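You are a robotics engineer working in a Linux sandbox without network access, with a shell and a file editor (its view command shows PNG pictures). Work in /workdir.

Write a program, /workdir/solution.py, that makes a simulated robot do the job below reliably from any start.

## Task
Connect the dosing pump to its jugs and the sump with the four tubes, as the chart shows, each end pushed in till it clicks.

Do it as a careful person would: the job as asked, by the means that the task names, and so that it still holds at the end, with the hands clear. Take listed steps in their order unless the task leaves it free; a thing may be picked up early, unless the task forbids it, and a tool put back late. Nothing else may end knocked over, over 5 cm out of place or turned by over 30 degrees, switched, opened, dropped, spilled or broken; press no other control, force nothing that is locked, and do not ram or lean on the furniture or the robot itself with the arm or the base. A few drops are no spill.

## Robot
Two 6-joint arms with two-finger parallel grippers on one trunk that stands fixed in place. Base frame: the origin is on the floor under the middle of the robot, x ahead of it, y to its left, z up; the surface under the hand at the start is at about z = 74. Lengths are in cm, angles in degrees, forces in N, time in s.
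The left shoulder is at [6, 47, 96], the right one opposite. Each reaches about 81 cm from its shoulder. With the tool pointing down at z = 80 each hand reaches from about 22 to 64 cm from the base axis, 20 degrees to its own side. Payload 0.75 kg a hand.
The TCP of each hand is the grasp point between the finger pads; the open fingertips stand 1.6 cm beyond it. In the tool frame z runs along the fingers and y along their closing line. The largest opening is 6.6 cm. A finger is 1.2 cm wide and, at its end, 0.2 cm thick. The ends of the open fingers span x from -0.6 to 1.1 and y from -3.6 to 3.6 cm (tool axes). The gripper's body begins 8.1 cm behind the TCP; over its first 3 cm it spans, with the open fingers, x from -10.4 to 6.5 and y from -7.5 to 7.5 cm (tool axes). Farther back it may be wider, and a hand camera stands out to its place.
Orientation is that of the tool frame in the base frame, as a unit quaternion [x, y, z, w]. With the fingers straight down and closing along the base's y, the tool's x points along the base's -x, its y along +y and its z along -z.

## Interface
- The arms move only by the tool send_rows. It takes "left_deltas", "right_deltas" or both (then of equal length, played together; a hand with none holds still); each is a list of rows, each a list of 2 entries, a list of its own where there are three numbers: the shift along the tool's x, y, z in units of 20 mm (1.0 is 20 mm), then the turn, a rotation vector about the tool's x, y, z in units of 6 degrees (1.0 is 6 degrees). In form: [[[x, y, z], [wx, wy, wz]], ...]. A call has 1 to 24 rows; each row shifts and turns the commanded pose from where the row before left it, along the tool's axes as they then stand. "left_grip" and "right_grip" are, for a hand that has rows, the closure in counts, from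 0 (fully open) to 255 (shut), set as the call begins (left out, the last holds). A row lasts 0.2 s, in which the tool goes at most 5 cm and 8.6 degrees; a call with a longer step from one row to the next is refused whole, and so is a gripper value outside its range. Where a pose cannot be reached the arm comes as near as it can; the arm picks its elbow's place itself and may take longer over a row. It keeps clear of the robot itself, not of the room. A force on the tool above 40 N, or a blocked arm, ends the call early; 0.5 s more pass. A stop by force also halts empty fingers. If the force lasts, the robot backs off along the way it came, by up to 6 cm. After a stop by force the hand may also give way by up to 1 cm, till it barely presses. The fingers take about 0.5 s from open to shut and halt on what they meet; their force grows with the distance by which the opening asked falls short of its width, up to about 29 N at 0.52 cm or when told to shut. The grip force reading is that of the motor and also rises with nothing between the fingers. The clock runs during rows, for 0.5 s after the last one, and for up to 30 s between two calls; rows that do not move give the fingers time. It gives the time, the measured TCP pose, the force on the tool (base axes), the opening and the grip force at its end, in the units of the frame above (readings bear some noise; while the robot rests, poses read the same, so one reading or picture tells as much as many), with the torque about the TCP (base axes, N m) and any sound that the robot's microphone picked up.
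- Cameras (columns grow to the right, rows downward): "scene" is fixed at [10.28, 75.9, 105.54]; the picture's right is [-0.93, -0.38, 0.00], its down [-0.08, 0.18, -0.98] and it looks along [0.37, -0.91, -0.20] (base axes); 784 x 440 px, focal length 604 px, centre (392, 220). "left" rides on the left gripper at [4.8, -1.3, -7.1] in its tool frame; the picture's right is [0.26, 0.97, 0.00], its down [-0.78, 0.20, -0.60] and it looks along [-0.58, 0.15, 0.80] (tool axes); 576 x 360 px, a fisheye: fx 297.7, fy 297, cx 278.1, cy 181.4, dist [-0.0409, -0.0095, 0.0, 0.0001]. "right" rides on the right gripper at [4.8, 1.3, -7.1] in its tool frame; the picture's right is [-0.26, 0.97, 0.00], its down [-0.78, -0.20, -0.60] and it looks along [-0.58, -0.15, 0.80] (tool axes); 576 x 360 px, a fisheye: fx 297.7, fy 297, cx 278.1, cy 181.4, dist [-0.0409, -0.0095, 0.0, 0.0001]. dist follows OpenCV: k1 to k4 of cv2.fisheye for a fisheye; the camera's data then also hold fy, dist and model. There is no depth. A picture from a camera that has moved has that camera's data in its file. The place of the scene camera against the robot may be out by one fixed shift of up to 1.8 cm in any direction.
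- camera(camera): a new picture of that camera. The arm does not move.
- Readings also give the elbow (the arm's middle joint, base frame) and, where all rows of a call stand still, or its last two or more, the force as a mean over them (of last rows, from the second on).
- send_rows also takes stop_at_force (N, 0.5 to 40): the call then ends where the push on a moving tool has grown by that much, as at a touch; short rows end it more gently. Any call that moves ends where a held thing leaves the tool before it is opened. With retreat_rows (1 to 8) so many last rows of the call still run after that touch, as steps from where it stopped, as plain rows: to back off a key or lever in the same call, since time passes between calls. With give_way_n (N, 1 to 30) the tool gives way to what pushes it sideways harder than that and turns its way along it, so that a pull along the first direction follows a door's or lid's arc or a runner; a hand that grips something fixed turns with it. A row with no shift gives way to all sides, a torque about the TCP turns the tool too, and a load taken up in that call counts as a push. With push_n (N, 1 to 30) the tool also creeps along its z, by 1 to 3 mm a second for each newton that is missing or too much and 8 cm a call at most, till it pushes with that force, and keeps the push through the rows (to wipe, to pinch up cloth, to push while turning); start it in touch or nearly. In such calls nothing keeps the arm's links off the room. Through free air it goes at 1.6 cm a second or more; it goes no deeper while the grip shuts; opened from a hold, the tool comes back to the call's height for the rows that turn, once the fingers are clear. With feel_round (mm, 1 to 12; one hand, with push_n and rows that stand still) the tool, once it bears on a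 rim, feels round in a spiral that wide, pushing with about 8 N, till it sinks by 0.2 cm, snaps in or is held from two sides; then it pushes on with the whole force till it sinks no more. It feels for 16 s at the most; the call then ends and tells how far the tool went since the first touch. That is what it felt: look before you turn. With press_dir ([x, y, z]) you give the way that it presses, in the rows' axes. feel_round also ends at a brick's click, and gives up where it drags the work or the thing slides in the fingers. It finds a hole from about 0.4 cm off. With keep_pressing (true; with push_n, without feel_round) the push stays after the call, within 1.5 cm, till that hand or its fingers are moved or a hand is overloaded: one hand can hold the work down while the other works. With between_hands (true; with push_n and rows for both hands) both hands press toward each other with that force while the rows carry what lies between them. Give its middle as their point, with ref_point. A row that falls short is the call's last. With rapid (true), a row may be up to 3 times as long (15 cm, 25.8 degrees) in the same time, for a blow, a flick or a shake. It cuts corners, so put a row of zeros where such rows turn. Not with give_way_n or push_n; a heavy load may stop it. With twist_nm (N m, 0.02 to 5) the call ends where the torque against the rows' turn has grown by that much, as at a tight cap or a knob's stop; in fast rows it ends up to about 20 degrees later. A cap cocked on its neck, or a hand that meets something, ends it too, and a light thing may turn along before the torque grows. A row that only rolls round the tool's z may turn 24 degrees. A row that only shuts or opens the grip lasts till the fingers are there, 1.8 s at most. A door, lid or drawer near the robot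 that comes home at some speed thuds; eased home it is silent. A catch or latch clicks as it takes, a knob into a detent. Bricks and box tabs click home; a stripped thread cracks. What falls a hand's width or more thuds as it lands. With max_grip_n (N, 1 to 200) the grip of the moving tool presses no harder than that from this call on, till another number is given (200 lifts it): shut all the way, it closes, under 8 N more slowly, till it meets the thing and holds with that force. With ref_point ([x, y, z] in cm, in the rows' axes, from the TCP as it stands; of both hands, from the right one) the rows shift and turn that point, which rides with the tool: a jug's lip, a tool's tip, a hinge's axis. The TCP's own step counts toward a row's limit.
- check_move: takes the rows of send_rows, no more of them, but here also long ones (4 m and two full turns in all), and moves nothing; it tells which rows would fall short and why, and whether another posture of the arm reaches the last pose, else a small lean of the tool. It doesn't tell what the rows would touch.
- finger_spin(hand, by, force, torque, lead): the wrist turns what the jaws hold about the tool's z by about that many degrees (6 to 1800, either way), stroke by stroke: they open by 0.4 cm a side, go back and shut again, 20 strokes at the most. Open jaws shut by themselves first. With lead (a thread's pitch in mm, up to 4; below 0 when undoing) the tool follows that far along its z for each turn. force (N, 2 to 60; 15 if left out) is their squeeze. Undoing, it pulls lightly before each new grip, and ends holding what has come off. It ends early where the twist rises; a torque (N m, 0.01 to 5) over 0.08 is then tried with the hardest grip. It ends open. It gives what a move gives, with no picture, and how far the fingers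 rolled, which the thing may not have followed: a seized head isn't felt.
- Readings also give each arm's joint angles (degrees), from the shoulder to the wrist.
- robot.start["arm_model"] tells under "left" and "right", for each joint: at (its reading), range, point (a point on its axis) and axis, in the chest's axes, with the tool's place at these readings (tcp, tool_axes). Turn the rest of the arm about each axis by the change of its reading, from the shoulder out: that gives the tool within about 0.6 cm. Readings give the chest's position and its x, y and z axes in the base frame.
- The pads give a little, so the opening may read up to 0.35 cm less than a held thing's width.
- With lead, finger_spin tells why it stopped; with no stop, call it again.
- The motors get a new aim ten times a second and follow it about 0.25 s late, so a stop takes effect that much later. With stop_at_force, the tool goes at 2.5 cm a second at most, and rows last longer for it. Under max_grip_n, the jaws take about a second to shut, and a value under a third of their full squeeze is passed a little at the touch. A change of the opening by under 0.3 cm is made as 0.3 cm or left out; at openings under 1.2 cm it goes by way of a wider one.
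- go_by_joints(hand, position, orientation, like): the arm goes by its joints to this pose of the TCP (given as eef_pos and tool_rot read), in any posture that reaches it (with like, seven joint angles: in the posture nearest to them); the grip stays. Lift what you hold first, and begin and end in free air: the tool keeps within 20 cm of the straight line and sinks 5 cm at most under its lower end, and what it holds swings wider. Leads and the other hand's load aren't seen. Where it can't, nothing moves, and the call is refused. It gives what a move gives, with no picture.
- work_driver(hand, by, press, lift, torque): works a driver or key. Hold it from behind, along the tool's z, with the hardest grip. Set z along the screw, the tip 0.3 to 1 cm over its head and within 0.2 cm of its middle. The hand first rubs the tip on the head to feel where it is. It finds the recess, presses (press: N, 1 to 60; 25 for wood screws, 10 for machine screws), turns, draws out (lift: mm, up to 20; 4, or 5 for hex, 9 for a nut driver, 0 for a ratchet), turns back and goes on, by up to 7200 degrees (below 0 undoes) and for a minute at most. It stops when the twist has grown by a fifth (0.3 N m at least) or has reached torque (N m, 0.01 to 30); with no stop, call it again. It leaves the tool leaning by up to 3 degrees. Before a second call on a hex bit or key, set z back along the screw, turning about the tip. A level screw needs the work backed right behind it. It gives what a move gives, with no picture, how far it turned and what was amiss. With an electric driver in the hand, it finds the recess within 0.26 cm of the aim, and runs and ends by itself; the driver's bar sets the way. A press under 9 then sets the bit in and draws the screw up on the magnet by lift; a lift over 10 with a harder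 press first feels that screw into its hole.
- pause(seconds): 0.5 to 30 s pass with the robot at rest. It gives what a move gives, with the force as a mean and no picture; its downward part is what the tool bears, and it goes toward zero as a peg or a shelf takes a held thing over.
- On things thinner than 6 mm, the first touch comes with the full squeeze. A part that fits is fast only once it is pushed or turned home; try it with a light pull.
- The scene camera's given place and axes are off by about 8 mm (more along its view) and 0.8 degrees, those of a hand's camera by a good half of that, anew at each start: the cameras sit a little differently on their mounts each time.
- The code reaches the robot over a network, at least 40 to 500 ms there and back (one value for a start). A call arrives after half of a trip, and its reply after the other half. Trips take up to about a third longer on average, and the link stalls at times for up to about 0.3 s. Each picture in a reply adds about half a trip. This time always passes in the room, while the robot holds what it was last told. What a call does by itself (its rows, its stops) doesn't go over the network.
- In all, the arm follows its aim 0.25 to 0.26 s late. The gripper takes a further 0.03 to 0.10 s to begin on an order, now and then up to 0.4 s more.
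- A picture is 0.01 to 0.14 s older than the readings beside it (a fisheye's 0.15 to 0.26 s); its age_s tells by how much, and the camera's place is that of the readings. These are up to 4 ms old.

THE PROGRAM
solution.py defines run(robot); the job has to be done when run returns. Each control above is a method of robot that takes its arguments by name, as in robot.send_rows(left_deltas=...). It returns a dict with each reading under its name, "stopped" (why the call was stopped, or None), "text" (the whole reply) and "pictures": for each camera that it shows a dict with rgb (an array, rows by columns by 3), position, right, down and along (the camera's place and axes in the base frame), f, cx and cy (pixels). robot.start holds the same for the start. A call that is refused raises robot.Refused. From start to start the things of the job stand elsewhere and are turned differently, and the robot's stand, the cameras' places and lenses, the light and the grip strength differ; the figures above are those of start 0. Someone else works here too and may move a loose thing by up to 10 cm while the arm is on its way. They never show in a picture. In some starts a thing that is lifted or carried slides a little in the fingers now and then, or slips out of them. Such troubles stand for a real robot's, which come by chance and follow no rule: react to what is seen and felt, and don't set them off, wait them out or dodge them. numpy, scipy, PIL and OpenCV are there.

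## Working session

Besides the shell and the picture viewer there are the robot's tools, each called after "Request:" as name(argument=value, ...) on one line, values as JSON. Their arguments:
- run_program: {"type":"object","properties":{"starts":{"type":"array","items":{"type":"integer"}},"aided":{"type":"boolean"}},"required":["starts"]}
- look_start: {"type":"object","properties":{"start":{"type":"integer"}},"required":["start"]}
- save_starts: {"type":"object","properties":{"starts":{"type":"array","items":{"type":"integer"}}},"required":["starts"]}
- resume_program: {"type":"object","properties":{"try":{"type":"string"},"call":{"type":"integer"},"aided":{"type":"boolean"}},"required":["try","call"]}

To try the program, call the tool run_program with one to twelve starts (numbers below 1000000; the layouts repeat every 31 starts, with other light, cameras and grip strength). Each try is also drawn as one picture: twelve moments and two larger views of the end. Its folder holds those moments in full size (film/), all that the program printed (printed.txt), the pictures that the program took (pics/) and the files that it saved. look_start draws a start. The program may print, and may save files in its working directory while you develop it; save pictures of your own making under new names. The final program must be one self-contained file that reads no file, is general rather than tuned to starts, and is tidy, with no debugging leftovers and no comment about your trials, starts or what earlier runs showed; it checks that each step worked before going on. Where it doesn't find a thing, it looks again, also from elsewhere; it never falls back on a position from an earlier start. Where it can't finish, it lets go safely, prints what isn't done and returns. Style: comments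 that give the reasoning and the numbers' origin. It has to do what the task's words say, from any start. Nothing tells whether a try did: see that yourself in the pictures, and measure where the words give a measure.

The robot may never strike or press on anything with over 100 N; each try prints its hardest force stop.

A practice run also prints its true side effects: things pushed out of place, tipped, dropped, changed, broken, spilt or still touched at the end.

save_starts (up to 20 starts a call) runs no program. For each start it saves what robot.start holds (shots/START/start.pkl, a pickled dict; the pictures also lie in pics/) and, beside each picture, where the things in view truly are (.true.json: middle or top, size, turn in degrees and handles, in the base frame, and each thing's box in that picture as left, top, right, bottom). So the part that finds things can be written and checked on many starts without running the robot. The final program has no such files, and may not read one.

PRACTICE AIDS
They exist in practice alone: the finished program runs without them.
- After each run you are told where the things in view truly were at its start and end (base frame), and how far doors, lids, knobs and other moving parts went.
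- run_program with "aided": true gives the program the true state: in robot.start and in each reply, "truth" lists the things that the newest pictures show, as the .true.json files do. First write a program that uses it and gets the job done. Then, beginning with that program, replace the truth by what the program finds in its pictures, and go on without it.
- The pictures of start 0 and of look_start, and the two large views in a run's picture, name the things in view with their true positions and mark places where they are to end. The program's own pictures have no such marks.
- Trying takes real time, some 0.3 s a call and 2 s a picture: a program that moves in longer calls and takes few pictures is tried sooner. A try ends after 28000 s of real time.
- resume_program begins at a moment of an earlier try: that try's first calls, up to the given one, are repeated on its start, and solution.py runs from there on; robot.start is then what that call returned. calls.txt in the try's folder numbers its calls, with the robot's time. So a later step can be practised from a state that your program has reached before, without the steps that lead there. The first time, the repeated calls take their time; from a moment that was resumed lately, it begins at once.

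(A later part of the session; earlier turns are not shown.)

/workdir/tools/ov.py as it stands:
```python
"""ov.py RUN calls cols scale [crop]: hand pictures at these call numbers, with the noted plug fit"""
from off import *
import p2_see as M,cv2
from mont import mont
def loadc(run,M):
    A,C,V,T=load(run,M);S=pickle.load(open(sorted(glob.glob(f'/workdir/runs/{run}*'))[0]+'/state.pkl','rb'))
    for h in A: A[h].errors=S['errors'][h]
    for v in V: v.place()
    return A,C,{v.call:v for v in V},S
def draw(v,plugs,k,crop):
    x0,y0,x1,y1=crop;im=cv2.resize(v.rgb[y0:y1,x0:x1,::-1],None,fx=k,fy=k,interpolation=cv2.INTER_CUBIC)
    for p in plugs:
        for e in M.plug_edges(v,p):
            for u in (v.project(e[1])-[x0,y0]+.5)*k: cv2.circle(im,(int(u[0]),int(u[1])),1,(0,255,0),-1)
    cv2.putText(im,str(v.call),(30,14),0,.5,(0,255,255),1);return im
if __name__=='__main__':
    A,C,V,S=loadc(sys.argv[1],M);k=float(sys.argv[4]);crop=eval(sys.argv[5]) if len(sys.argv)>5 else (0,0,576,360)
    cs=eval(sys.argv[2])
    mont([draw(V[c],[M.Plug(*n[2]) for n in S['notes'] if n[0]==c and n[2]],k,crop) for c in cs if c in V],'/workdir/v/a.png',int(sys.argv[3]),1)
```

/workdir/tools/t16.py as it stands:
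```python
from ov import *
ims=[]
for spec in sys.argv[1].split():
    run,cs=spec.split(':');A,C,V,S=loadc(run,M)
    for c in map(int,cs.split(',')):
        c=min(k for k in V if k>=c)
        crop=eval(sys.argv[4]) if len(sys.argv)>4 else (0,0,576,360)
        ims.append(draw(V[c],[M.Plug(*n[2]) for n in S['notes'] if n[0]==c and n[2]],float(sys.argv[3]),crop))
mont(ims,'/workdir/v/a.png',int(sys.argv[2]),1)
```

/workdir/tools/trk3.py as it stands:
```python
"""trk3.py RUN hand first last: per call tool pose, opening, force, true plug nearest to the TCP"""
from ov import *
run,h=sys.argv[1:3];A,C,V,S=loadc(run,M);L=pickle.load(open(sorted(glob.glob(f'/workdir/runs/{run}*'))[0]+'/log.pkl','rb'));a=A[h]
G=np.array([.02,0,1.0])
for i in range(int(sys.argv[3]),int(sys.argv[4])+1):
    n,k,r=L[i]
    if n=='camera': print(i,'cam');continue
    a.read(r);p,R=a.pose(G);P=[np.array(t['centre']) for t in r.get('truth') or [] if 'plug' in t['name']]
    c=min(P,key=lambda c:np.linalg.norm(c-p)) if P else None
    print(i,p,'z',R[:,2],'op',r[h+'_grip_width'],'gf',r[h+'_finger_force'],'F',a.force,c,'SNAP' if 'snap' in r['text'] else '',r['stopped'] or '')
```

Request:
run_program(starts=[127,129,132,134,135,110,111,113,116,118,120,123], aided=true)

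```text
start 127: the program ran to its end; ended at 702 s after 419 calls; force stops 0; side effects: none; picture: runs/027_start127/film.png
truly, at the start (base frame, cm): red dosing tube middle [45.2, 15.6, 74.3]; red tube plug middle [40.0, 6.1, 74.8], turned -30.0 degrees; red tube plug middle [44.0, 3.7, 74.8], turned 148.0 degrees; blue dosing tube middle [27.6, -0.9, 74.3]; blue tube plug middle [29.8, -12.3, 74.8], turned -158.0 degrees; blue tube plug middle [34.1, -10.5, 74.8], turned -161.0 degrees; red dosing tube middle [36.1, -37.1, 74.6]; red tube plug middle [27.6, -28.7, 74.8], turned -115.0 degrees; red tube plug middle [34.4, -25.1, 74.8], turned -74.0 degrees; blue dosing tube middle [34.6, -31.7, 74.8]; blue tube plug middle [40.0, -21.7, 74.9], turned -44.0 degrees; blue tube plug middle [43.7, -25.1, 74.7], turned -60.0 degrees; buffer jug middle [57.2, 8.3, 79.9], turned -88.0 degrees; calcium jug middle [54.2, 19.0, 79.9], turned -88.0 degrees; twin dosing pump middle [54.8, -9.0, 78.0], turned -81.0 degrees; nano sump middle [57.6, -34.3, 79.3], turned -97.0 degrees
truly, at the end (base frame, cm): red dosing tube middle [54.1, 8.9, 89.9]; red tube plug middle [51.3, 18.9, 85.7], turned 72.0 degrees; red tube plug middle [50.1, -2.7, 83.2], turned -87.0 degrees; blue dosing tube middle [57.1, -3.6, 92.3]; blue tube plug middle [54.4, 8.0, 85.8], turned 81.0 degrees; blue tube plug middle [51.6, -12.2, 83.2], turned -90.0 degrees; red dosing tube middle [55.1, -16.8, 93.9]; red tube plug middle [53.8, -28.5, 85.7], turned 103.0 degrees; red tube plug middle [50.8, -6.9, 83.1], turned -27.0 degrees; blue dosing tube middle [54.8, -23.0, 92.8]; blue tube plug middle [53.0, -34.9, 85.7], turned 98.0 degrees; blue tube plug middle [52.3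, -16.3, 83.1], turned -30.0 degrees
calls 420 taken 8 t 1111 cpu 40

start 129: the program ran to its end; ended at 656 s after 392 calls; force stops 0; side effects: none; picture: runs/027_start129/film.png
truly, at the start (base frame, cm): red dosing tube middle [29.0, -1.5, 74.3]; red tube plug middle [25.3, -12.9, 74.8], turned 13.0 degrees; red tube plug middle [29.7, -11.9, 74.8], turned -168.0 degrees; blue dosing tube middle [22.8, 13.2, 74.4]; blue tube plug middle [22.6, 1.5, 74.8], turned -171.0 degrees; blue tube plug middle [27.1, 2.3, 74.8], turned -172.0 degrees; red dosing tube middle [26.2, -44.5, 74.4]; red tube plug middle [22.1, -33.6, 74.8], turned 11.0 degrees; red tube plug middle [26.6, -32.8, 74.8], turned -172.0 degrees; blue dosing tube middle [35.9, -34.4, 74.4]; blue tube plug middle [29.4, -24.6, 74.8], turned -160.0 degrees; blue tube plug middle [33.6, -22.9, 74.8], turned 25.0 degrees; buffer jug middle [42.2, 1.7, 79.9], turned -89.0 degrees; twin dosing pump middle [43.5, -15.9, 78.0], turned -96.0 degrees; calcium jug middle [45.9, 13.1, 79.9], turned -95.0 degrees; nano sump middle [47.1, -38.3, 79.3], turned -90.0 degrees
truly, at the end (base frame, cm): red dosing tube middle [38.2, 1.5, 92.9]; red tube plug middle [42.9, 13.4, 85.7], turned 50.0 degrees; red tube plug middle [40.6, -8.7, 83.1], turned 113.0 degrees; blue dosing tube middle [43.3, -8.9, 93.0]; blue tube plug middle [39.2, 1.6, 85.7], turned 100.0 degrees; blue tube plug middle [39.6, -18.2, 83.1], turned -78.0 degrees; red dosing tube middle [37.3, -24.9, 82.7]; red tube plug middle [40.1, -12.9, 83.2], turned 32.0 degrees; red tube plug middle [42.5, -33.1, 85.8], turned -113.0 degrees; blue dosing tube middle [43.2, -29.2, 94.5]; blue tube plug middle [42.6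, -39.5, 85.8], turned 81.0 degrees; blue tube plug middle [39.1, -22.4, 83.2], turned -37.0 degrees; nano sump middle [47.1, -38.3, 79.3], turned -90.0 degrees; twin dosing pump middle [43.4, -15.9, 78.0], turned -96.0 degrees
calls 393 taken 8 t 1071 cpu 35

start 132: the program ran to its end; ended at 752 s after 394 calls; force stops 0; side effects: none; picture: runs/027_start132/film.png
truly, at the start (base frame, cm): red dosing tube middle [39.9, 10.5, 74.3]; red tube plug middle [36.0, -0.8, 74.8], turned 13.0 degrees; red tube plug middle [40.4, 0.1, 74.8], turned -169.0 degrees; blue dosing tube middle [29.6, 21.7, 74.4]; blue tube plug middle [33.6, 10.7, 74.8], turned -150.0 degrees; blue tube plug middle [37.5, 13.1, 74.8], turned -155.0 degrees; red dosing tube middle [34.3, -28.2, 74.4]; red tube plug middle [30.3, -17.2, 74.8], turned 10.0 degrees; red tube plug middle [34.9, -16.5, 74.8], turned -173.0 degrees; blue dosing tube middle [43.6, -27.0, 74.4]; blue tube plug middle [42.4, -15.4, 74.8], turned 173.0 degrees; blue tube plug middle [46.9, -15.8, 74.8], turned -2.0 degrees; buffer jug middle [52.7, 16.3, 79.9], turned -84.0 degrees; nano sump middle [56.9, -22.1, 79.3], turned -82.0 degrees; twin dosing pump middle [54.1, 0.2, 78.0], turned -93.0 degrees; calcium jug middle [56.0, 29.6, 79.9], turned -98.0 degrees
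truly, at the end (base frame, cm): red dosing tube middle [47.0, 12.2, 93.7]; red tube plug middle [48.9, 23.4, 85.8], turned 90.0 degrees; red tube plug middle [50.8, 7.3, 83.1], turned 144.0 degrees; blue dosing tube middle [53.6, 4.3, 93.7]; blue tube plug middle [49.5, 13.8, 85.7], turned 79.0 degrees; blue tube plug middle [50.3, -2.3, 83.2], turned -163.0 degrees; red dosing tube middle [53.6, -6.5, 94.2]; red tube plug middle [51.8, -17.5, 85.7], turned 133.0 degrees; red tube plug middle [50.6, 3.1, 83.1], turned -26.0 degrees; blue dosing tube middle [52.4, -12.1, 93.2]; blue tube plug middle [52.6, -23.9, 85.7], turned 111.0 degrees; blue tube plug middle [50.1, -6.5, 83.1], turned -22.0 degrees; calcium jug middle [51.8, 24.4, 79.9], turned -71.0 degrees
calls 395 taken 8 t 1197 cpu 31

start 134: the program ran to its end; ended at 767 s after 440 calls; force stops 0; side effects: none; picture: runs/027_start134/film.png
truly, at the start (base frame, cm): red dosing tube middle [32.2, 2.6, 74.4]; red tube plug middle [30.8, -8.9, 74.8], turned 5.0 degrees; red tube plug middle [34.9, -8.7, 74.8], turned 178.0 degrees; blue dosing tube middle [32.6, 14.7, 74.4]; blue tube plug middle [26.9, 4.0, 74.8], turned 151.0 degrees; blue tube plug middle [33.7, 3.0, 74.8], turned -98.0 degrees; red dosing tube middle [26.2, -31.5, 74.4]; red tube plug middle [23.6, -20.1, 74.8], turned 3.0 degrees; red tube plug middle [28.2, -20.0, 74.8], turned 179.0 degrees; blue dosing tube middle [41.7, -25.4, 74.4]; blue tube plug middle [37.5, -14.5, 74.8], turned -172.0 degrees; blue tube plug middle [42.0, -13.7, 74.8], turned 13.0 degrees; buffer jug middle [47.3, 6.9, 79.9], turned -101.0 degrees; calcium jug middle [49.5, 19.0, 79.9], turned -90.0 degrees; twin dosing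 pump middle [51.9, -11.2, 78.0], turned -101.0 degrees; nano sump middle [51.7, -34.3, 79.3], turned -89.0 degrees
truly, at the end (base frame, cm): red dosing tube middle [49.9, 6.8, 93.6]; red tube plug middle [46.5, 19.0, 85.7], turned 71.0 degrees; red tube plug middle [49.6, -3.7, 83.2], turned -148.0 degrees; blue dosing tube middle [50.1, -3.2, 93.0]; blue tube plug middle [44.4, 7.4, 85.7], turned 95.0 degrees; blue tube plug middle [47.9, -13.1, 83.2], turned -137.0 degrees; red dosing tube middle [50.3, -17.5, 93.6]; red tube plug middle [47.2, -29.1, 85.7], turned 126.0 degrees; red tube plug middle [48.9, -7.9, 83.2], turned -44.0 degrees; blue dosing tube middle [49.5, -25.2, 94.5]; blue tube plug middle [47.2, -35.5, 85.8], turned 76.0 degrees; blue tube plug middle [47.1, -17.4, 83.2], turned -44.0 degrees; nano sump middle [51.7, -34.3, 79.3], turned -89.0 degrees
calls 441 taken 8 t 1172 cpu 37

start 135: the program ran to its end; ended at 829 s after 444 calls; force stops 0; side effects: none; picture: runs/027_start135/film.png
truly, at the start (base frame, cm): red dosing tube middle [31.7, 0.1, 74.4]; red tube plug middle [33.6, -11.4, 74.8], turned 24.0 degrees; red tube plug middle [37.9, -9.8, 74.8], turned -161.0 degrees; blue dosing tube middle [22.7, 10.5, 74.3]; blue tube plug middle [23.1, -1.2, 74.8], turned -168.0 degrees; blue tube plug middle [27.6, -0.1, 74.8], turned 16.0 degrees; red dosing tube middle [27.7, -22.8, 74.4]; red tube plug middle [25.2, -11.4, 74.8], turned 3.0 degrees; red tube plug middle [29.8, -11.3, 74.8], turned 179.0 degrees; blue dosing tube middle [34.6, -36.1, 74.4]; blue tube plug middle [34.7, -24.4, 74.8], turned 166.0 degrees; blue tube plug middle [39.2, -25.4, 74.8], turned -9.0 degrees; nano sump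 middle [52.8, -35.5, 79.3], turned -94.0 degrees; buffer jug middle [49.0, 6.0, 79.9], turned -105.0 degrees; twin dosing pump middle [49.4, -10.8, 78.0], turned -92.0 degrees; calcium jug middle [49.3, 19.4, 79.9], turned -85.0 degrees
truly, at the end (base frame, cm): red dosing tube middle [46.0, 5.2, 91.2]; red tube plug middle [46.3, 19.0, 85.7], turned 67.0 degrees; red tube plug middle [45.9, -3.8, 83.2], turned -144.0 degrees; blue dosing tube middle [50.2, -3.9, 92.9]; blue tube plug middle [46.2, 6.7, 85.8], turned 88.0 degrees; blue tube plug middle [45.7, -13.3, 83.2], turned -87.0 degrees; red dosing tube middle [50.5, -17.8, 93.6]; red tube plug middle [48.8, -29.9, 85.7], turned 92.0 degrees; red tube plug middle [45.9, -8.0, 83.2], turned 15.0 degrees; blue dosing tube middle [49.9, -24.4, 92.2]; blue tube plug middle [48.2, -36.3, 85.7], turned 97.0 degrees; blue tube plug middle [45.6, -17.6, 83.1], turned -40.0 degrees; nano sump middle [52.8, -35.4, 79.3], turned -95.0 degrees
calls 445 taken 8 t 1224 cpu 46

start 110: the program ran to its end; ended at 1510 s after 794 calls; force stops 0; side effects: none; picture: runs/027_start110/film.png
truly, at the start (base frame, cm): red dosing tube middle [44.2, 27.3, 74.4]; red tube plug middle [41.0, 16.1, 74.8], turned -2.0 degrees; red tube plug middle [45.6, 15.7, 74.8], turned 173.0 degrees; blue dosing tube middle [33.2, 21.6, 74.4]; blue tube plug middle [28.6, 10.9, 74.8], turned 166.0 degrees; blue tube plug middle [33.1, 9.9, 74.8], turned -10.0 degrees; red dosing tube middle [45.2, -8.7, 74.6]; red tube plug middle [41.7, 1.4, 74.8], turned 7.0 degrees; red tube plug middle [46.3, 1.9, 74.8], turned -174.0 degrees; blue dosing tube middle [35.2, -16.5, 74.3]; blue tube plug middle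 [39.8, -5.7, 74.8], turned 144.0 degrees; blue tube plug middle [43.6, -8.3, 74.8], turned -30.0 degrees; nano sump middle [55.9, -22.4, 79.3], turned -77.0 degrees; twin dosing pump middle [55.4, 0.2, 78.0], turned -96.0 degrees; buffer jug middle [57.8, 17.5, 79.9], turned -79.0 degrees
truly, at the end (base frame, cm): red dosing tube middle [56.3, 17.6, 93.4]; red tube plug middle [55.1, 30.0, 85.7], turned 71.0 degrees; red tube plug middle [52.6, 7.5, 83.1], turned -124.0 degrees; blue dosing tube middle [56.0, 5.8, 93.9]; blue tube plug middle [54.9, 17.0, 85.8], turned 80.0 degrees; blue tube plug middle [51.6, -2.0, 83.2], turned -155.0 degrees; red dosing tube middle [47.5, -10.4, 82.9]; red tube plug middle [34.4, -10.7, 74.7], turned 61.0 degrees; red tube plug middle [50.3, -18.4, 85.7], turned -109.0 degrees; blue dosing tube middle [57.7, -14.3, 85.7]; blue tube plug middle [51.8, -24.7, 85.7], turned 121.0 degrees; blue tube plug middle [51.1, -6.3, 83.2], turned -49.0 degrees
calls 795 taken 7 t 2734 cpu 277

start 111: the program ran to its end; ended at 629 s after 373 calls; force stops 0; side effects: none; picture: runs/027_start111/film.png
truly, at the start (base frame, cm): red dosing tube middle [43.0, 12.3, 74.4]; red tube plug middle [38.6, 1.5, 74.8], turned -8.0 degrees; red tube plug middle [43.1, 0.6, 74.8], turned 167.0 degrees; blue dosing tube middle [37.3, 22.8, 74.4]; blue tube plug middle [32.7, 12.1, 74.8], turned 167.0 degrees; blue tube plug middle [37.2, 11.1, 74.8], turned -10.0 degrees; red dosing tube middle [35.7, -18.5, 74.4]; red tube plug middle [30.1, -8.3, 74.8], turned 19.0 degrees; red tube plug middle [34.4, -6.8, 74.8], turned -166.0 degrees; blue dosing tube middle [43.2, -20.2, 74.4]; blue tube plug middle [39.5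, -8.9, 74.8], turned -174.0 degrees; blue tube plug middle [44.2, -8.7, 74.8], turned 8.0 degrees; nano sump middle [53.6, -22.4, 79.3], turned -92.0 degrees; buffer jug middle [55.2, 17.8, 79.9], turned -88.0 degrees; twin dosing pump middle [56.6, 1.5, 78.0], turned -91.0 degrees; calcium jug middle [55.2, 29.5, 79.9], turned -104.0 degrees
truly, at the end (base frame, cm): red dosing tube middle [54.2, 18.2, 93.9]; red tube plug middle [52.2, 30.2, 85.8], turned 60.0 degrees; red tube plug middle [53.1, 8.5, 83.1], turned -123.0 degrees; blue dosing tube middle [55.5, 7.1, 93.9]; blue tube plug middle [52.2, 17.7, 85.7], turned 68.0 degrees; blue tube plug middle [53.0, -1.1, 83.2], turned -148.0 degrees; red dosing tube middle [53.4, -5.6, 93.8]; red tube plug middle [49.2, -17.1, 85.7], turned 107.0 degrees; red tube plug middle [53.1, 4.3, 83.2], turned -18.0 degrees; blue dosing tube middle [52.9, -13.4, 94.6]; blue tube plug middle [49.0, -23.5, 85.7], turned 87.0 degrees; blue tube plug middle [53.0, -5.3, 83.1], turned -44.0 degrees; calcium jug middle [55.1, 29.5, 79.9], turned -104.0 degrees
calls 374 taken 8 t 975 cpu 29

start 113: the program ran to its end; ended at 691 s after 381 calls; force stops 0; side effects: none; picture: runs/027_start113/film.png
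truly, at the start (base frame, cm): red dosing tube middle [35.5, 1.0, 75.0]; red tube plug middle [32.6, -10.3, 74.8], turned 1.0 degrees; red tube plug middle [37.3, -10.3, 74.8], turned 0.0 degrees; blue dosing tube middle [38.0, 12.7, 74.3]; blue tube plug middle [32.1, 2.7, 74.8], turned 160.0 degrees; blue tube plug middle [36.4, 1.1, 74.8], turned -16.0 degrees; red dosing tube middle [31.9, -29.9, 74.4]; red tube plug middle [29.8, -18.4, 74.8], turned 1.0 degrees; red tube plug middle [34.4, -18.5, 74.8], turned 177.0 degrees; blue dosing tube middle [40.3, -29.4, 74.4]; blue tube plug middle [39.6, -17.7, 74.8], turned 170.0 degrees; blue tube plug middle [44.2, -18.3, 74.8], turned -5.0 degrees; buffer jug middle [54.5, 7.5, 79.9], turned -90.0 degrees; twin dosing pump middle [53.7, -8.8, 78.0], turned -84.0 degrees; calcium jug middle [63.0, 19.0, 79.9], turned -72.0 degrees; nano sump middle [55.5, -32.2, 79.3], turned -79.0 degrees
truly, at the end (base frame, cm): red dosing tube middle [57.3, 5.2, 92.9]; red tube plug middle [60.1, 18.1, 85.7], turned 99.0 degrees; red tube plug middle [49.4, -2.4, 83.2], turned 151.0 degrees; blue dosing tube middle [54.2, -3.3, 93.5]; blue tube plug middle [51.6, 7.4, 85.7], turned 68.0 degrees; blue tube plug middle [50.4, -11.9, 83.1], turned -86.0 degrees; red dosing tube middle [52.8, -16.9, 94.1]; red tube plug middle [50.1, -28.0, 85.7], turned 103.0 degrees; red tube plug middle [49.8, -6.6, 83.2], turned -17.0 degrees; blue dosing tube middle [51.8, -22.2, 93.1]; blue tube plug middle [51.3, -34.2, 85.7], turned 108.0 degrees; blue tube plug middle [50.9, -16.1, 83.1], turned -22.0 degrees; nano sump middle [55.5, -32.2, 79.3], turned -79.0 degrees
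calls 382 taken 8 t 1117 cpu 30

start 116: the program ran to its end; ended at 656 s after 404 calls; force stops 0; side effects: none; picture: runs/027_start116/film.png
truly, at the start (base frame, cm): red dosing tube middle [33.3, 16.5, 74.5]; red tube plug middle [35.5, 5.3, 74.8], turned -159.0 degrees; red tube plug middle [39.8, 7.1, 74.8], turned 24.0 degrees; blue dosing tube middle [32.3, 28.0, 74.3]; blue tube plug middle [27.0, 17.6, 74.8], turned 167.0 degrees; blue tube plug middle [31.4, 16.3, 74.8], turned -12.0 degrees; red dosing tube middle [28.2, -16.0, 74.4]; red tube plug middle [25.5, -4.6, 74.8], turned 4.0 degrees; red tube plug middle [30.2, -4.5, 74.8], turned -180.0 degrees; blue dosing tube middle [37.6, -13.1, 74.4]; blue tube plug middle [34.9, -1.6, 74.8], turned 180.0 degrees; blue tube plug middle [39.5, -1.5, 74.8], turned 5.0 degrees; nano sump middle [47.9, -19.3, 79.3], turned -91.0 degrees; twin dosing pump middle [49.8, 6.1, 78.0], turned -87.0 degrees; buffer jug middle [48.9, 23.9, 79.9], turned -78.0 degrees; calcium jug middle [48.0, 35.6, 79.9], turned -85.0 degrees
truly, at the end (base frame, cm): red dosing tube middle [48.6, 23.0, 93.3]; red tube plug middle [45.0, 35.3, 85.8], turned 86.0 degrees; red tube plug middle [45.9, 12.9, 83.1], turned -126.0 degrees; blue dosing tube middle [49.5, 12.2, 93.5]; blue tube plug middle [46.0, 23.2, 85.8], turned 93.0 degrees; blue tube plug middle [46.3, 3.3, 83.1], turned -121.0 degrees; red dosing tube middle [47.1, -2.7, 94.1]; red tube plug middle [43.6, -14.0, 85.7], turned 87.0 degrees; red tube plug middle [46.1, 8.6, 83.2], turned -27.0 degrees; blue dosing tube middle [46.6, -8.5, 93.2]; blue tube plug middle [43.4, -20.4, 85.7], turned 79.0 degrees; blue tube plug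 middle [46.6, -1.0, 83.2], turned -22.0 degrees; calcium jug middle [48.0, 35.6, 79.9], turned -85.0 degrees; buffer jug middle [48.9, 23.9, 79.9], turned -78.0 degrees; nano sump middle [47.9, -19.3, 79.3], turned -91.0 degrees
calls 405 taken 8 t 1057 cpu 32

start 118: the program ran to its end; ended at 639 s after 388 calls; force stops 0; side effects: none; picture: runs/027_start118/film.png
truly, at the start (base frame, cm): red dosing tube middle [37.5, 8.2, 74.4]; red tube plug middle [34.7, -3.0, 74.8], turned 2.0 degrees; red tube plug middle [39.2, -3.4, 74.8], turned 176.0 degrees; blue dosing tube middle [34.4, 19.8, 74.5]; blue tube plug middle [31.8, 8.2, 74.8], turned 176.0 degrees; blue tube plug middle [36.4, 8.5, 74.8], turned -88.0 degrees; red dosing tube middle [34.3, -29.5, 74.5]; red tube plug middle [28.9, -19.1, 74.8], turned 19.0 degrees; red tube plug middle [30.8, -18.8, 74.8], turned -65.0 degrees; blue dosing tube middle [36.7, -20.5, 74.4]; blue tube plug middle [39.1, -8.8, 74.8], turned 151.0 degrees; blue tube plug middle [43.1, -11.0, 74.8], turned 154.0 degrees; buffer jug middle [51.9, 13.1, 79.9], turned -93.0 degrees; calcium jug middle [55.5, 24.1, 79.9], turned -95.0 degrees; twin dosing pump middle [54.3, -4.5, 78.0], turned -95.0 degrees; nano sump middle [52.5, -27.0, 79.3], turned -88.0 degrees
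truly, at the end (base frame, cm): red dosing tube middle [53.8, 12.4, 93.8]; red tube plug middle [52.4, 24.4, 85.7], turned 60.0 degrees; red tube plug middle [51.4, 2.7, 83.2], turned -132.0 degrees; blue dosing tube middle [53.5, 2.3, 93.2]; blue tube plug middle [48.9, 13.2, 85.8], turned 90.0 degrees; blue tube plug middle [50.5, -6.8, 83.1], turned -139.0 degrees; red dosing tube middle [52.7, -12.0, 94.0]; red tube plug middle [47.8, -22.0, 85.8], turned 51.0 degrees; red tube plug middle [51.1, -1.5, 83.2], turned -52.0 degrees; blue dosing tube middle [50.9, -17.0, 93.2]; blue tube plug middle [48.1, -28.4, 85.7], turned 100.0 degrees; blue tube plug middle [50.1, -11.0, 83.1], turned -47.0 degrees; nano sump middle [52.5, -27.0, 79.3], turned -88.0 degrees
calls 389 taken 8 t 1018 cpu 32

start 120: the program ran to its end; ended at 736 s after 370 calls; force stops 0; side effects: none; picture: runs/027_start120/film.png
truly, at the start (base frame, cm): red dosing tube middle [39.8, 7.2, 74.4]; red tube plug middle [38.0, -4.4, 74.8], turned 5.0 degrees; red tube plug middle [42.6, -4.2, 74.8], turned -180.0 degrees; blue dosing tube middle [29.6, 14.0, 74.4]; blue tube plug middle [25.1, 3.2, 74.8], turned 167.0 degrees; blue tube plug middle [29.6, 2.3, 74.8], turned -9.0 degrees; red dosing tube middle [26.8, -33.4, 74.4]; red tube plug middle [26.7, -21.7, 74.8], turned -9.0 degrees; red tube plug middle [31.2, -22.6, 74.8], turned 167.0 degrees; blue dosing tube middle [38.0, -19.5, 74.4]; blue tube plug middle [29.6, -11.4, 74.8], turned -147.0 degrees; blue tube plug middle [33.4, -8.8, 74.8], turned 38.0 degrees; nano sump middle [52.0, -26.6, 79.3], turned -86.0 degrees; buffer jug middle [48.3, 12.0, 79.9], turned -85.0 degrees; twin dosing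 pump middle [51.1, -4.0, 78.0], turned -91.0 degrees; calcium jug middle [48.7, 25.2, 79.9], turned -102.0 degrees
truly, at the end (base frame, cm): red dosing tube middle [48.1, 13.3, 93.8]; red tube plug middle [45.7, 25.8, 85.7], turned 71.0 degrees; red tube plug middle [47.6, 2.9, 83.1], turned -122.0 degrees; blue dosing tube middle [50.0, 1.7, 93.5]; blue tube plug middle [45.4, 11.8, 85.7], turned 71.0 degrees; blue tube plug middle [47.5, -6.7, 83.1], turned -135.0 degrees; red dosing tube middle [49.8, -10.3, 93.7]; red tube plug middle [47.1, -21.8, 85.7], turned 126.0 degrees; blue dosing tube middle [49.7, -18.0, 94.6]; blue tube plug middle [47.6, -28.2, 85.7], turned 91.0 degrees; blue tube plug middle [47.5, -10.9, 83.2], turned -32.0 degrees; calcium jug middle [48.7, 25.2, 79.9], turned -102.0 degrees; nano sump middle [52.0, -26.6, 79.3], turned -86.0 degrees
calls 371 taken 8 t 1086 cpu 31

start 123: the program ran to its end; ended at 817 s after 422 calls; force stops 0; side effects: none; picture: runs/027_start123/film.png
truly, at the start (base frame, cm): red dosing tube middle [42.3, 11.3, 74.3]; red tube plug middle [36.0, 1.9, 74.8], turned -29.0 degrees; red tube plug middle [40.0, -0.4, 74.8], turned 149.0 degrees; blue dosing tube middle [24.8, 14.4, 74.4]; blue tube plug middle [25.8, 2.8, 74.8], turned -165.0 degrees; blue tube plug middle [30.3, 4.1, 74.8], turned 19.0 degrees; red dosing tube middle [24.6, -21.6, 74.4]; red tube plug middle [24.2, -9.9, 74.8], turned -7.0 degrees; red tube plug middle [28.8, -10.7, 74.8], turned 169.0 degrees; blue dosing tube middle [36.4, -19.0, 74.4]; blue tube plug middle [32.7, -7.9, 74.8], turned -175.0 degrees; blue tube plug middle [37.3, -7.4, 74.8], turned 10.0 degrees; nano sump middle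 [51.2, -23.2, 79.3], turned -82.0 degrees; twin dosing pump middle [48.8, -0.7, 78.0], turned -90.0 degrees; buffer jug middle [52.4, 16.6, 79.9], turned -79.0 degrees; calcium jug middle [50.6, 28.4, 79.9], turned -90.0 degrees
truly, at the end (base frame, cm): red dosing tube middle [49.3, 16.4, 93.4]; red tube plug middle [47.7, 28.4, 85.7], turned 101.0 degrees; red tube plug middle [45.3, 6.2, 83.2], turned -136.0 degrees; blue dosing tube middle [50.5, 4.5, 93.4]; blue tube plug middle [49.5, 16.0, 85.7], turned 72.0 degrees; blue tube plug middle [45.2, -3.3, 83.2], turned -146.0 degrees; red dosing tube middle [48.4, -7.0, 93.4]; red tube plug middle [45.2, 2.0, 83.2], turned -37.0 degrees; blue dosing tube middle [48.3, -14.7, 94.3]; calcium jug middle [50.7, 28.4, 79.9], turned -90.0 degrees; nano sump middle [51.2, -23.2, 79.3], turned -82.0 degrees
calls 423 taken 8 t 1173 cpu 42
```

```bash
cd /workdir/tools && python notes.py 027 | cut -c1-210
```

```text
## 027_start110
50 buffer jug L c0.2 (28,11) h-104 dip0 40 0 curl-1 held.85 n-100 d-160 <10:.54 13:.95!>
95 pump B in L c0.7 (40,10) h152 dip33 40 0 held.77 n0 <13:.57 16:-1.06!>
129 calcium jug L c0.1 (41,16) h-99 dip0 40 0 curl-1 held.86 n-110 d-170 <10:.55 13:-1.00!>
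174 pump A in L c0.3 (40,26) h141 dip32 40 0 held.85 n20 <13:.57 16:-1.03!>
208 sump B R c2.8 (39,-6) h53 dip-0 40 17 curl1. held.75 n110 d170 <16:.64 19:-1.02!>
256 pump B out R c0.6 (33,-24) h-130 dip22 40 0 held.62 n-10 <13:.61 16:.83 19:-1.33> SHOULDER <19:.63 19:-1.02!>
302 sump A L c4.8 (41,1) h93 dip0 -10 0 curl1. DETOUR held.75 lay(38,0)
325 sump A R c2.6 (38,1) h102 dip1 40 0 curl1. held.79 n80 d170 <3:0.08 5:.02 7:.13> @-0.20 0 <3:0.20 5:0.15 7:.06> @0.20 0 <3:0.04 5:.05 7:.09> @-0.38 0 <3:0.22 5:0.09 7:0.02> @0 0.20 <3:0.16 5:0.08 7:.05> @0 
   439 P: sump A: the plug does not go into the sump A lay(42,-18)
451 sump A R c3.5 (42,-18) h-64 dip24 40 17 curl1. held.77 n80 d170 <3:0.31 5:0.14 7:0.10> @-0.20 0 <3:0.33 5:0.24 7:0.17> @0.20 0 <3:0.14 5:0.06 7:.06> @-0.38 0 <3:0.39 5:0.25 7:0.13> @0 0.20 <3:0.25 5:0.07 7:
   563 P: sump A: the plug does not go into the sump A lay(42,-18)
575 sump A R c5.7 (40,-18) h-93 dip-2 33 10 curl1. held.83 n50 d170 <16:.64 19:.93!>
621 pump A out R c4.3 (40,-13) h149 dip9 0 0 DETOUR held.61 lay(34,-10)
643 pump A out R c4.3 (36,-12) h158 dip1 0 0 DETOUR held.56 lay(32,-11)
665 pump A out R c4.6 (37,-14) h167 dip-0 -10 0 DETOUR held.58 lay(32,-10)
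687 pump A out R c5.0 (37,-13) h164 dip2 -10 0 DETOUR held.51 lay(32,-16)
709 pump A out R c4.8 (38,-15) h177 dip1 -10 0 DETOUR held.49 lay(30,-15)
731 pump A out R c4.7 (38,-15) h173 dip1 -10 0 DETOUR held.59 lay(32,-11)
753 pump A out R c4.8 (36,-13) h162 dip2 0 0 DETOUR held.62 lay(34,-9)
775 pump A out R c4.3 (34,-10) h148 dip1 0 0 DETOUR held.69 lay(34,-10)
   793 P: Giving up the tube from the sump A to the pump A out: no plug could be put into the pump A out
   794 P: No plug has clicked into: pump A out
## 027_start111
50 buffer jug L c0.4 (32,13) h-104 dip-0 40 0 curl-1 held.82 n-100 d-170 held.70 held.69 held.66 <13:.64 16:-1.03!>
96 pump B in L c1.0 (36,13) h145 dip33 40 0 held.77 n0 <13:.51 16:.91!>
130 calcium jug L c0.0 (38,2) h-103 dip0 40 0 curl-1 held.79 n-120 d-170 <16:.66 19:-1.00!>
177 pump A in L c0.2 (36,29) h133 dip32 40 0 held.82 n20 <13:.57 16:-1.02!>
211 sump A R c0.3 (30,-9) h106 dip0 40 0 curl1. held.77 n110 d170 <10:.61 13:.99!>
256 pump A out R c2.3 (33,-14) h-136 dip33 33 0 held.55 n10 <16:.58 19:.95!>
291 sump B R c2.4 (40,-9) h97 dip0 40 -17 curl1. held.75 n110 d170 held.52 held.54 held.52 <13:.54 16:.98!>
336 pump B out R c1.4 (34,-20) h-140 dip33 40 0 held.54 n0 <19:.48 19:.96!>
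   373 P: All eight plugs clicked home.
## 027_start113
50 calcium jug L c1.4 (32,-10) h-90 dip-1 40 0 curl-1 held.83 n-100 d160 <19:.93 19:-1.11!>
100 pump A in L c0.3 (49,21) h116 dip47 40 -10 held.80 n-10 <13:.67 16:-1.19!>
138 buffer jug L c0.1 (32,3) h-107 dip-1 40 0 curl-1 held.80 n-110 d-170 held.62 held.62 held.65 <13:.63 16:-1.09!>
183 pump B in R c0.4 (36,5) h134 dip34 40 -10 held.73 n70 <13:.52 16:-1.00!>
219 sump A R c0.3 (30,-19) h91 dip1 40 0 curl1. held.96 n110 d170 held.66 held.63 held.60 <10:.55 13:-1.00!>
264 pump A out R c1.1 (34,-25) h-137 dip32 40 0 held.51 n10 <16:.91 19:-1.09!>
299 sump B R c0.2 (39,-18) h80 dip0 40 0 curl1. held.80 n110 d170 <13:.56 16:.97!>
344 pump B out R c1.1 (36,-30) h-142 dip33 40 0 held.56 n10 <19:.68 19:-1.07!>
   381 P: All eight plugs clicked home.
## 027_start116
50 buffer jug L c0.5 (27,18) h-108 dip0 40 0 curl-1 held.82 n-90 d-170 <13:.58 16:.99!>
96 pump B in L c0.2 (32,18) h148 dip31 40 0 held.72 n20 <13:.58 16:-1.03!>
130 calcium jug L c0.7 (35,6) h-68 dip1 40 0 curl-1
   133 P: calcium jug: the plug does not lie as it did
139 calcium jug L c0.2 (28,4) h-100 dip1 40 0 curl-1 held.90 n-100 d-160 <16:.68 19:-1.04!>
186 pump A in L c0.2 (30,29) h155 dip33 40 -10 held.79 n30 <13:.54 16:.92!>
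220 sump A R c0.3 (26,-5) h92 dip-0 40 0 curl1. held.90 n90 d150 <13:.47 16:.92!>
266 pump A out L c1.3 (30,-7) h-154 dip33 33 10 held.52 n0 <16:.54 19:.95!>
302 sump B R c4.0 (35,-2) h93 dip-0 40 -17 curl1. held.77 n100 d160 <13:.52 16:.94!>
349 pump B out R c1.4 (30,-13) h-153 dip32 33 0 held.32 n0 <25:-1.09 25:-1.07 25:-1.19> SHOULDER <19:.53 19:.82!>
   404 P: All eight plugs clicked home.
## 027_start118
50 buffer jug L c0.1 (32,9) h-86 dip-0 40 0 curl-1 held.83 n-90 d-160 <13:.62 16:-1.03!>
97 pump B in R c0.8 (35,7) h153 dip33 40 -17 held.72 n20 <13:.87 16:-1.01!>
132 calcium jug L c0.1 (35,-2) h-87 dip-1 40 0 curl-1 held.82 n-120 d180 <10:.58 13:-1.02!>
178 pump A in L c0.7 (37,24) h129 dip33 33 0 held.82 n10 <13:.53 16:.88!>
212 sump A R c7.4 (29,-19) h115 dip1 40 -10 curl1.
   221 P: sump A: the hand met something on its way down
227 sump A R c8.0 (29,-19) h106 dip-2 33 -10 curl1. held.79 n70 d170 <16:.63 19:-1.10!>
272 pump A out R c1.1 (35,-15) h-162 dip34 40 0 held.59 n0 <13:.64 16:-1.05!>
306 sump B R c0.2 (39,-9) h72 dip0 40 0 curl1. held.82 n100 d170 <13:.60 16:-1.00!>
353 pump B out R c0.9 (33,-24) h-144 dip32 40 0 held.51 n-10 <13:.60 16:-1.09!>
   388 P: All eight plugs clicked home.
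## 027_start120
50 buffer jug L c0.5 (25,4) h-100 dip-1 40 0 curl-1 held.83 n-110 d-160 <13:.62 16:-1.05!>
96 pump B in R c0.4 (30,6) h148 dip34 40 -10 held.75 n20 <10:.58 13:.99!>
130 calcium jug L c0.8 (38,-4) h-85 dip-1 33 0 curl-1 held.82 n-110 d-170 <13:.57 16:-1.02!>
177 pump A in L c0.4 (30,22) h140 dip33 40 0 held.79 n20 <10:.58 13:-1.01!>
210 sump A R c1.4 (26,-23) h78 dip0 40 10 curl1. held.63 n110 d170 <13:.62 16:.99!>
256 pump A out R c0.9 (30,-21) h-134 dip31 40 0 held.42 n0 <13:.62 16:-1.09!>
290 sump B R c0.1 (29,-12) h128 dip0 40 0 curl1. held.80 n110 d170 held.59 held.54 held.52 <13:.59 16:-1.03!>
335 pump B out R c0.8 (32,-26) h-135 dip33 40 0 held.51 n10 <13:.51 16:.98!>
   370 P: All eight plugs clicked home.
## 027_start123
50 buffer jug L c1.6 (26,3) h-77 dip-1 40 -10 curl-1
   58 P: buffer jug: the left arm stopped: out of reach
64 buffer jug L c2.5 (26,3) h-74 dip-1 40 -17 curl-1 held.79 n-90 d-170 <16:.62 19:.98!>
111 pump B in L c0.4 (34,11) h147 dip31 40 0 held.77 n0 <10:.46 13:.92!>
144 calcium jug R c4.8 (37,2) h-125 dip-0 -10 0 curl-1 DETOUR held.65 lay(34,5)
168 calcium jug L c2.2 (34,5) h-126 dip-1 33 17 curl-1 held.83 n-100 d-170 <13:.59 16:.98!>
214 pump A in L c0.2 (36,23) h135 dip31 40 -10
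   220 P: pump A in: the hand met something on its way down
226 pump A in L c0.5 (36,23) h134 dip31 40 -17 held.85 n20 <13:.55 16:.95!>
260 sump A R c3.1 (25,-11) h78 dip0 40 24 curl1. held.70 n110 d170 held.41 <16:.56 19:.93!>
308 pump A out R c0.8 (29,-18) h-132 dip29 40 0 held.48 n0 <13:.56 16:-1.00!>
342 sump B R c0.1 (33,-9) h95 dip0 40 0 curl1. held.85 n110 d170 <16:.56 19:.97!>
388 pump B out R c0.7 (32,-23) h-133 dip32 40 0 held.48 n0 <10:.50 13:.97!>
   422 P: All eight plugs clicked home.
## 027_start127
50 buffer jug L c2.1 (29,-12) h-70 dip-0 40 0 curl-1
   54 P: buffer jug: the left arm cannot reach [ 30. -12.  77.]
62 buffer jug L c3.7 (29,-12) h-68 dip-2 40 -10 curl-1 held.80 n-80 d180 <16:.67 19:-1.08!>
111 pump B in R c0.7 (38,5) h141 dip33 40 -17 held.66 n70 <16:.58 19:-1.02!>
148 calcium jug L c4.3 (40,7) h-121 dip-0 0 0 curl-1 DETOUR held.79 lay(40,3)
171 calcium jug L c0.1 (40,4) h-105 dip-1 40 0 curl-1 held.82 n-110 d-170 <13:.57 16:.99!>
216 pump A in L c1.1 (37,14) h157 dip25 33 0 held.77 n0 <16:.64 19:-1.13!>
251 sump A R c0.3 (28,-29) h127 dip1 40 0 curl1. held.75 n110 d170 <16:.58 19:.94!>
298 pump A out R c0.9 (38,-26) h-136 dip33 40 0 held.56 n10 <13:.57 16:-1.01!>
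332 sump B R c0.2 (40,-22) h61 dip-0 40 0 curl1.
   334 P: sump B: the plug does not lie as it did
340 sump B R c0.2 (41,-24) h62 dip-2 40 0 curl1. held.76 n100 d170 <10:.54 13:-1.01!>
384 pump B out R c1.2 (38,-30) h-144 dip31 33 0 held.62 n10 <13:.59 16:-1.01!>
   419 P: All eight plugs clicked home.
## 027_start129
50 buffer jug L c6.7 (23,2) h-78 dip-0 0 -17 curl-1 DETOUR held.69 lay(26,11)
73 buffer jug L c0.7 (26,12) h-106 dip-1 40 0 curl-1 held.85 n-80 d-140 <13:.54 16:-1.00!>
118 pump B in R c0.1 (29,-9) h171 dip33 40 0 held.80 n70 <16:.54 19:.99!>
154 calcium jug L c2.2 (25,-12) h-76 dip-0 33 -17 curl-1 held.58 n-110 d180 <13:.57 16:.98!>
201 pump A in L c1.0 (29,14) h162 dip57 40 0 held.77 n-10 <13:.57 16:-1.00!>
235 sump A R c2.2 (27,-33) h100 dip-1 40 0 curl-1 held.83 n-110 d170 <13:.57 16:.97!>
278 pump A out R c0.5 (28,-38) h144 dip34 40 0 held.77 n0 <13:.49 16:.85!>
312 sump B R c1.0 (30,-25) h112 dip1 40 -10 curl1. held.89 n100 d160 <13:.52 16:.90!>
357 pump B out R c0.3 (29,-32) h-150 dip38 40 0 held.45 n0 <13:.54 16:.93!>
   392 P: All eight plugs clicked home.
## 027_start132
50 buffer jug L c1.5 (33,11) h-59 dip-0 40 -10 curl-1 held.80 n-100 d-170 <13:.64 16:-1.02!>
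96 pump B in L c1.0 (35,12) h144 dip29 40 0 held.80 n0 <13:.53 16:.96!>
130 calcium jug L c0.2 (36,-0) h-79 dip0 40 0 curl-1 held.85 n-120 d180 <13:.61 16:.98!>
181 pump A in L c0.3 (38,31) h163 dip56 40 -10 held.73 n20 <13:.52 16:.95!>
215 sump A R c0.3 (30,-18) h96 dip0 40 0 curl1. held.80 n110 d170 held.44 held.41 held.33 <3:.06 5:.06 7:.07> held.39 @-0.20 0 <19:.59 19:-1.01!>
277 pump A out R c1.1 (34,-18) h-129 dip32 40 0 held.65 n0 <19:.64 19:-1.03!>
313 sump B R c0.3 (42,-16) h80 dip-0 40 0 curl1. held.76 n110 d170 <13:.54 16:-1.00!>
359 pump B out R c0.5 (37,-22) h-133 dip31 40 0 held.56 n0 <13:.56 16:.96!>
   394 P: All eight plugs clicked home.
## 027_start134
50 buffer jug L c0.2 (27,5) h-110 dip-0 40 0 curl-1 held.85 n-80 d-160 <16:.62 19:-1.00!>
97 pump B in R c0.1 (30,2) h161 dip50 40 0 held.76 n20 <19:.51 19:.91!>
134 calcium jug L c0.0 (31,-8) h-90 dip-1 40 0 curl-1 held.83 n-110 d-170 <13:.63 16:-1.01!>
181 pump A in L c1.4 (31,17) h135 dip33 40 0 held.79 n0 <16:.59 19:.94!>
216 sump A R c1.3 (24,-21) h96 dip0 40 10 curl1.
   223 P: sump A: the right arm stopped: out of reach
229 sump A R c2.4 (24,-21) h92 dip-2 40 17 curl1. held.82 n110 d170 <13:.56 16:.96!>
274 pump A out R c0.7 (30,-27) h-136 dip29 40 0 held.54 n-10 <13:.52 16:.94!>
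308 sump B R c1.4 (38,-15) h95 dip1 33 0 curl1.
   316 P: sump B: the hand met something on its way down
322 sump B R c3.3 (38,-15) h100 dip-2 33 -17 curl1. held.79 n100 d170 held.44 held.54 held.51 <3:0.05 5:0.04 7:0.04> held.49 @-0.20 0 <3:0.05 5:0.04 7:0.04> held.50 @0.20 0 <3:0.06 5:0.06 7:0.06> held.48 @-0.38
405 pump B out R c0.6 (34,-30) h-144 dip33 40 0 held.49 n0 <13:.52 16:.92!>
   440 P: All eight plugs clicked home.
## 027_start135
50 buffer jug R c6.7 (23,-0) h-76 dip-0 0 -17 curl-1 DETOUR held.72 lay(26,5)
73 buffer jug L c2.3 (26,5) h-100 dip-1 40 0 curl-1 held.82 n-100 d-170 <13:.57 16:-1.02!>
118 pump B in R c0.1 (31,2) h164 dip48 40 0 held.58 n70 <16:.62 19:-1.02!>
155 calcium jug L c1.2 (34,-11) h-68 dip-0 40 -10 curl-1 held.80 n-100 d-170 <16:.61 19:.99!>
204 pump A in L c0.8 (31,15) h145 dip33 40 0 held.75 n0 <13:.59 16:.98!>
238 sump A R c0.5 (25,-12) h92 dip1 40 0 curl1.
   244 P: sump A: the right arm stopped: out of reach
250 sump A R c1.8 (25,-12) h91 dip-2 33 0 curl1.
   255 P: sump A: the right arm stopped: out of reach
261 sump A R c2.6 (26,-12) h91 dip-2 40 0 curl1.
   266 P: sump A: the right arm stopped: out of reach
272 sump A R c2.4 (25,-12) h91 dip-2 40 10 curl1.
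   278 P: sump A: the right arm stopped: out of reach
284 sump A R c3.2 (25,-12) h91 dip-1 33 10 curl1. held.76 n70 d170 <13:.55 16:.94!>
329 pump A out R c3.4 (34,-23) h-151 dip32 33 35 held.68 n0 <16:.61 19:.89!>
364 sump B R c0.1 (35,-25) h80 dip1 40 0 curl1. held.79 n100 d170 <13:.57 16:.95!>
409 pump B out R c0.6 (34,-31) h-145 dip31 40 0 held.52 n0 <13:.57 16:-1.02!>
   444 P: All eight plugs clicked home.
```

```bash
cd /workdir/tools && python notes.py 027_start110 336 385; python trk3.py 027_start110 right 353 366; python t16.py "027_start110:348,351,356,370 027_start134:350,353,358,372" 4 0.75
```

```text
## 027_start110
337 closed 1.40 [-.22 -.00 .76] [.77 -.00 .64]
339 held [-.32 .03 .79] [.77 .01 .64] (.79 .76) err[-.46 -.15 -.05]
341 hang [31.00 -16.83 111.00] 170.00 0 [51.76 7.28 68.61 -2.80 100.03 130.51]
343 hang [31.00 -16.83 111.00] 170.00 0 [51.96 7.69 68.38 -2.93 100.72 -28.11]
344 hang [31.00 -16.83 111.00] 170.00 0 [56.21 -29.91 131.02 -34.10 11.00 -24.30]
345 hang [38.86 -16.83 111.00] 170.00 1 [37.08 -15.92 116.15 34.72 20.98 -90.29]
346 hang [44.77 -17.87 92.53] 170.00 2 [28.09 9.19 123.15 93.35 22.63 -150.75]
346 insert sump A right 80
349 hold change .44
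349 ring [.02 .08 .02] .98
351 hold change .72
351 ring [-.02 .03 .06] 1.00
354 hold change .12
354 ring [-.03 -.02 .08] .98
358 at 0 0 [-.00 .25 .31] [.03 .03 -1.00] <3:0.08 5:.02 7:.13>
366 hold change .24
366 ring [-.03 -.01 .06] .98
370 at -.20 0 [.26 -.23 .30] [.05 .03 -1.00] <3:0.20 5:0.15 7:.06>
379 hold change .87
379 ring [-.01 -.00 .09] .99
383 at .20 0 [.15 .34 .21] [.03 .01 -1.00]
353 [ 49.36 -18.44  87.86] z [ 0.15  0.77 -0.63] op 1.4 gf 23.1 F [1.8 1.2 5.6] [ 50.  -18.   87.7]  
354 cam
355 [ 49.54 -18.48  87.56] z [ 0.14  0.76 -0.63] op 1.4 gf 23.2 F [-5.3  0.2  5.3] [ 50.2 -18.   87.4]  
356 [ 49.58 -18.48  87.34] z [ 0.15  0.77 -0.62] op 1.4 gf 23.4 F [0.9 2.7 7.4] [ 50.2 -18.   87.2]  
357 [ 49.6  -18.59  87.23] z [ 0.15  0.77 -0.62] op 1.4 gf 22.9 F [2.5 2.5 7.9] [ 50.2 -18.1  87.1]  
358 [ 49.61 -18.62  87.15] z [ 0.15  0.77 -0.62] op 1.4 gf 22.9 F [1.1 3.4 9. ] [ 50.2 -18.1  87.1]  
359 [ 49.43 -18.71  86.93] z [ 0.14  0.77 -0.62] op 1.4 gf 22.8 F [-0.7  1.  10.3] [ 50.  -18.2  86.8]  
360 [ 49.51 -18.67  86.82] z [ 0.15  0.78 -0.61] op 1.4 gf 22.7 F [ 2.1  2.4 13.4] [ 50.1 -18.2  86.7]  
361 [ 49.51 -18.71  86.71] z [ 0.15  0.78 -0.61] op 1.4 gf 22.6 F [ 2.   2.  15.6] [ 50.1 -18.2  86.6]  
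362 [ 49.55 -18.7   86.91] z [ 0.15  0.78 -0.61] op 1.4 gf 22.6 F [-2.1  0.5  7. ] [ 50.2 -18.2  86.8]  
363 [ 49.46 -18.89  87.22] z [ 0.12  0.77 -0.63] op 1.4 gf 22.6 F [-2.4  2.6 -1.4] [ 50.1 -18.4  87.1]  
364 [ 49.39 -18.95  87.31] z [ 0.12  0.77 -0.63] op 1.4 gf 22.6 F [-1.   2.4 -3.9] [ 50.  -18.5  87.2]  
365 [ 49.5  -18.96  87.41] z [ 0.12  0.77 -0.63] op 1.4 gf 22.6 F [-0.7  0.4 -4.1] [ 50.1 -18.5  87.3]  
366 cam
```

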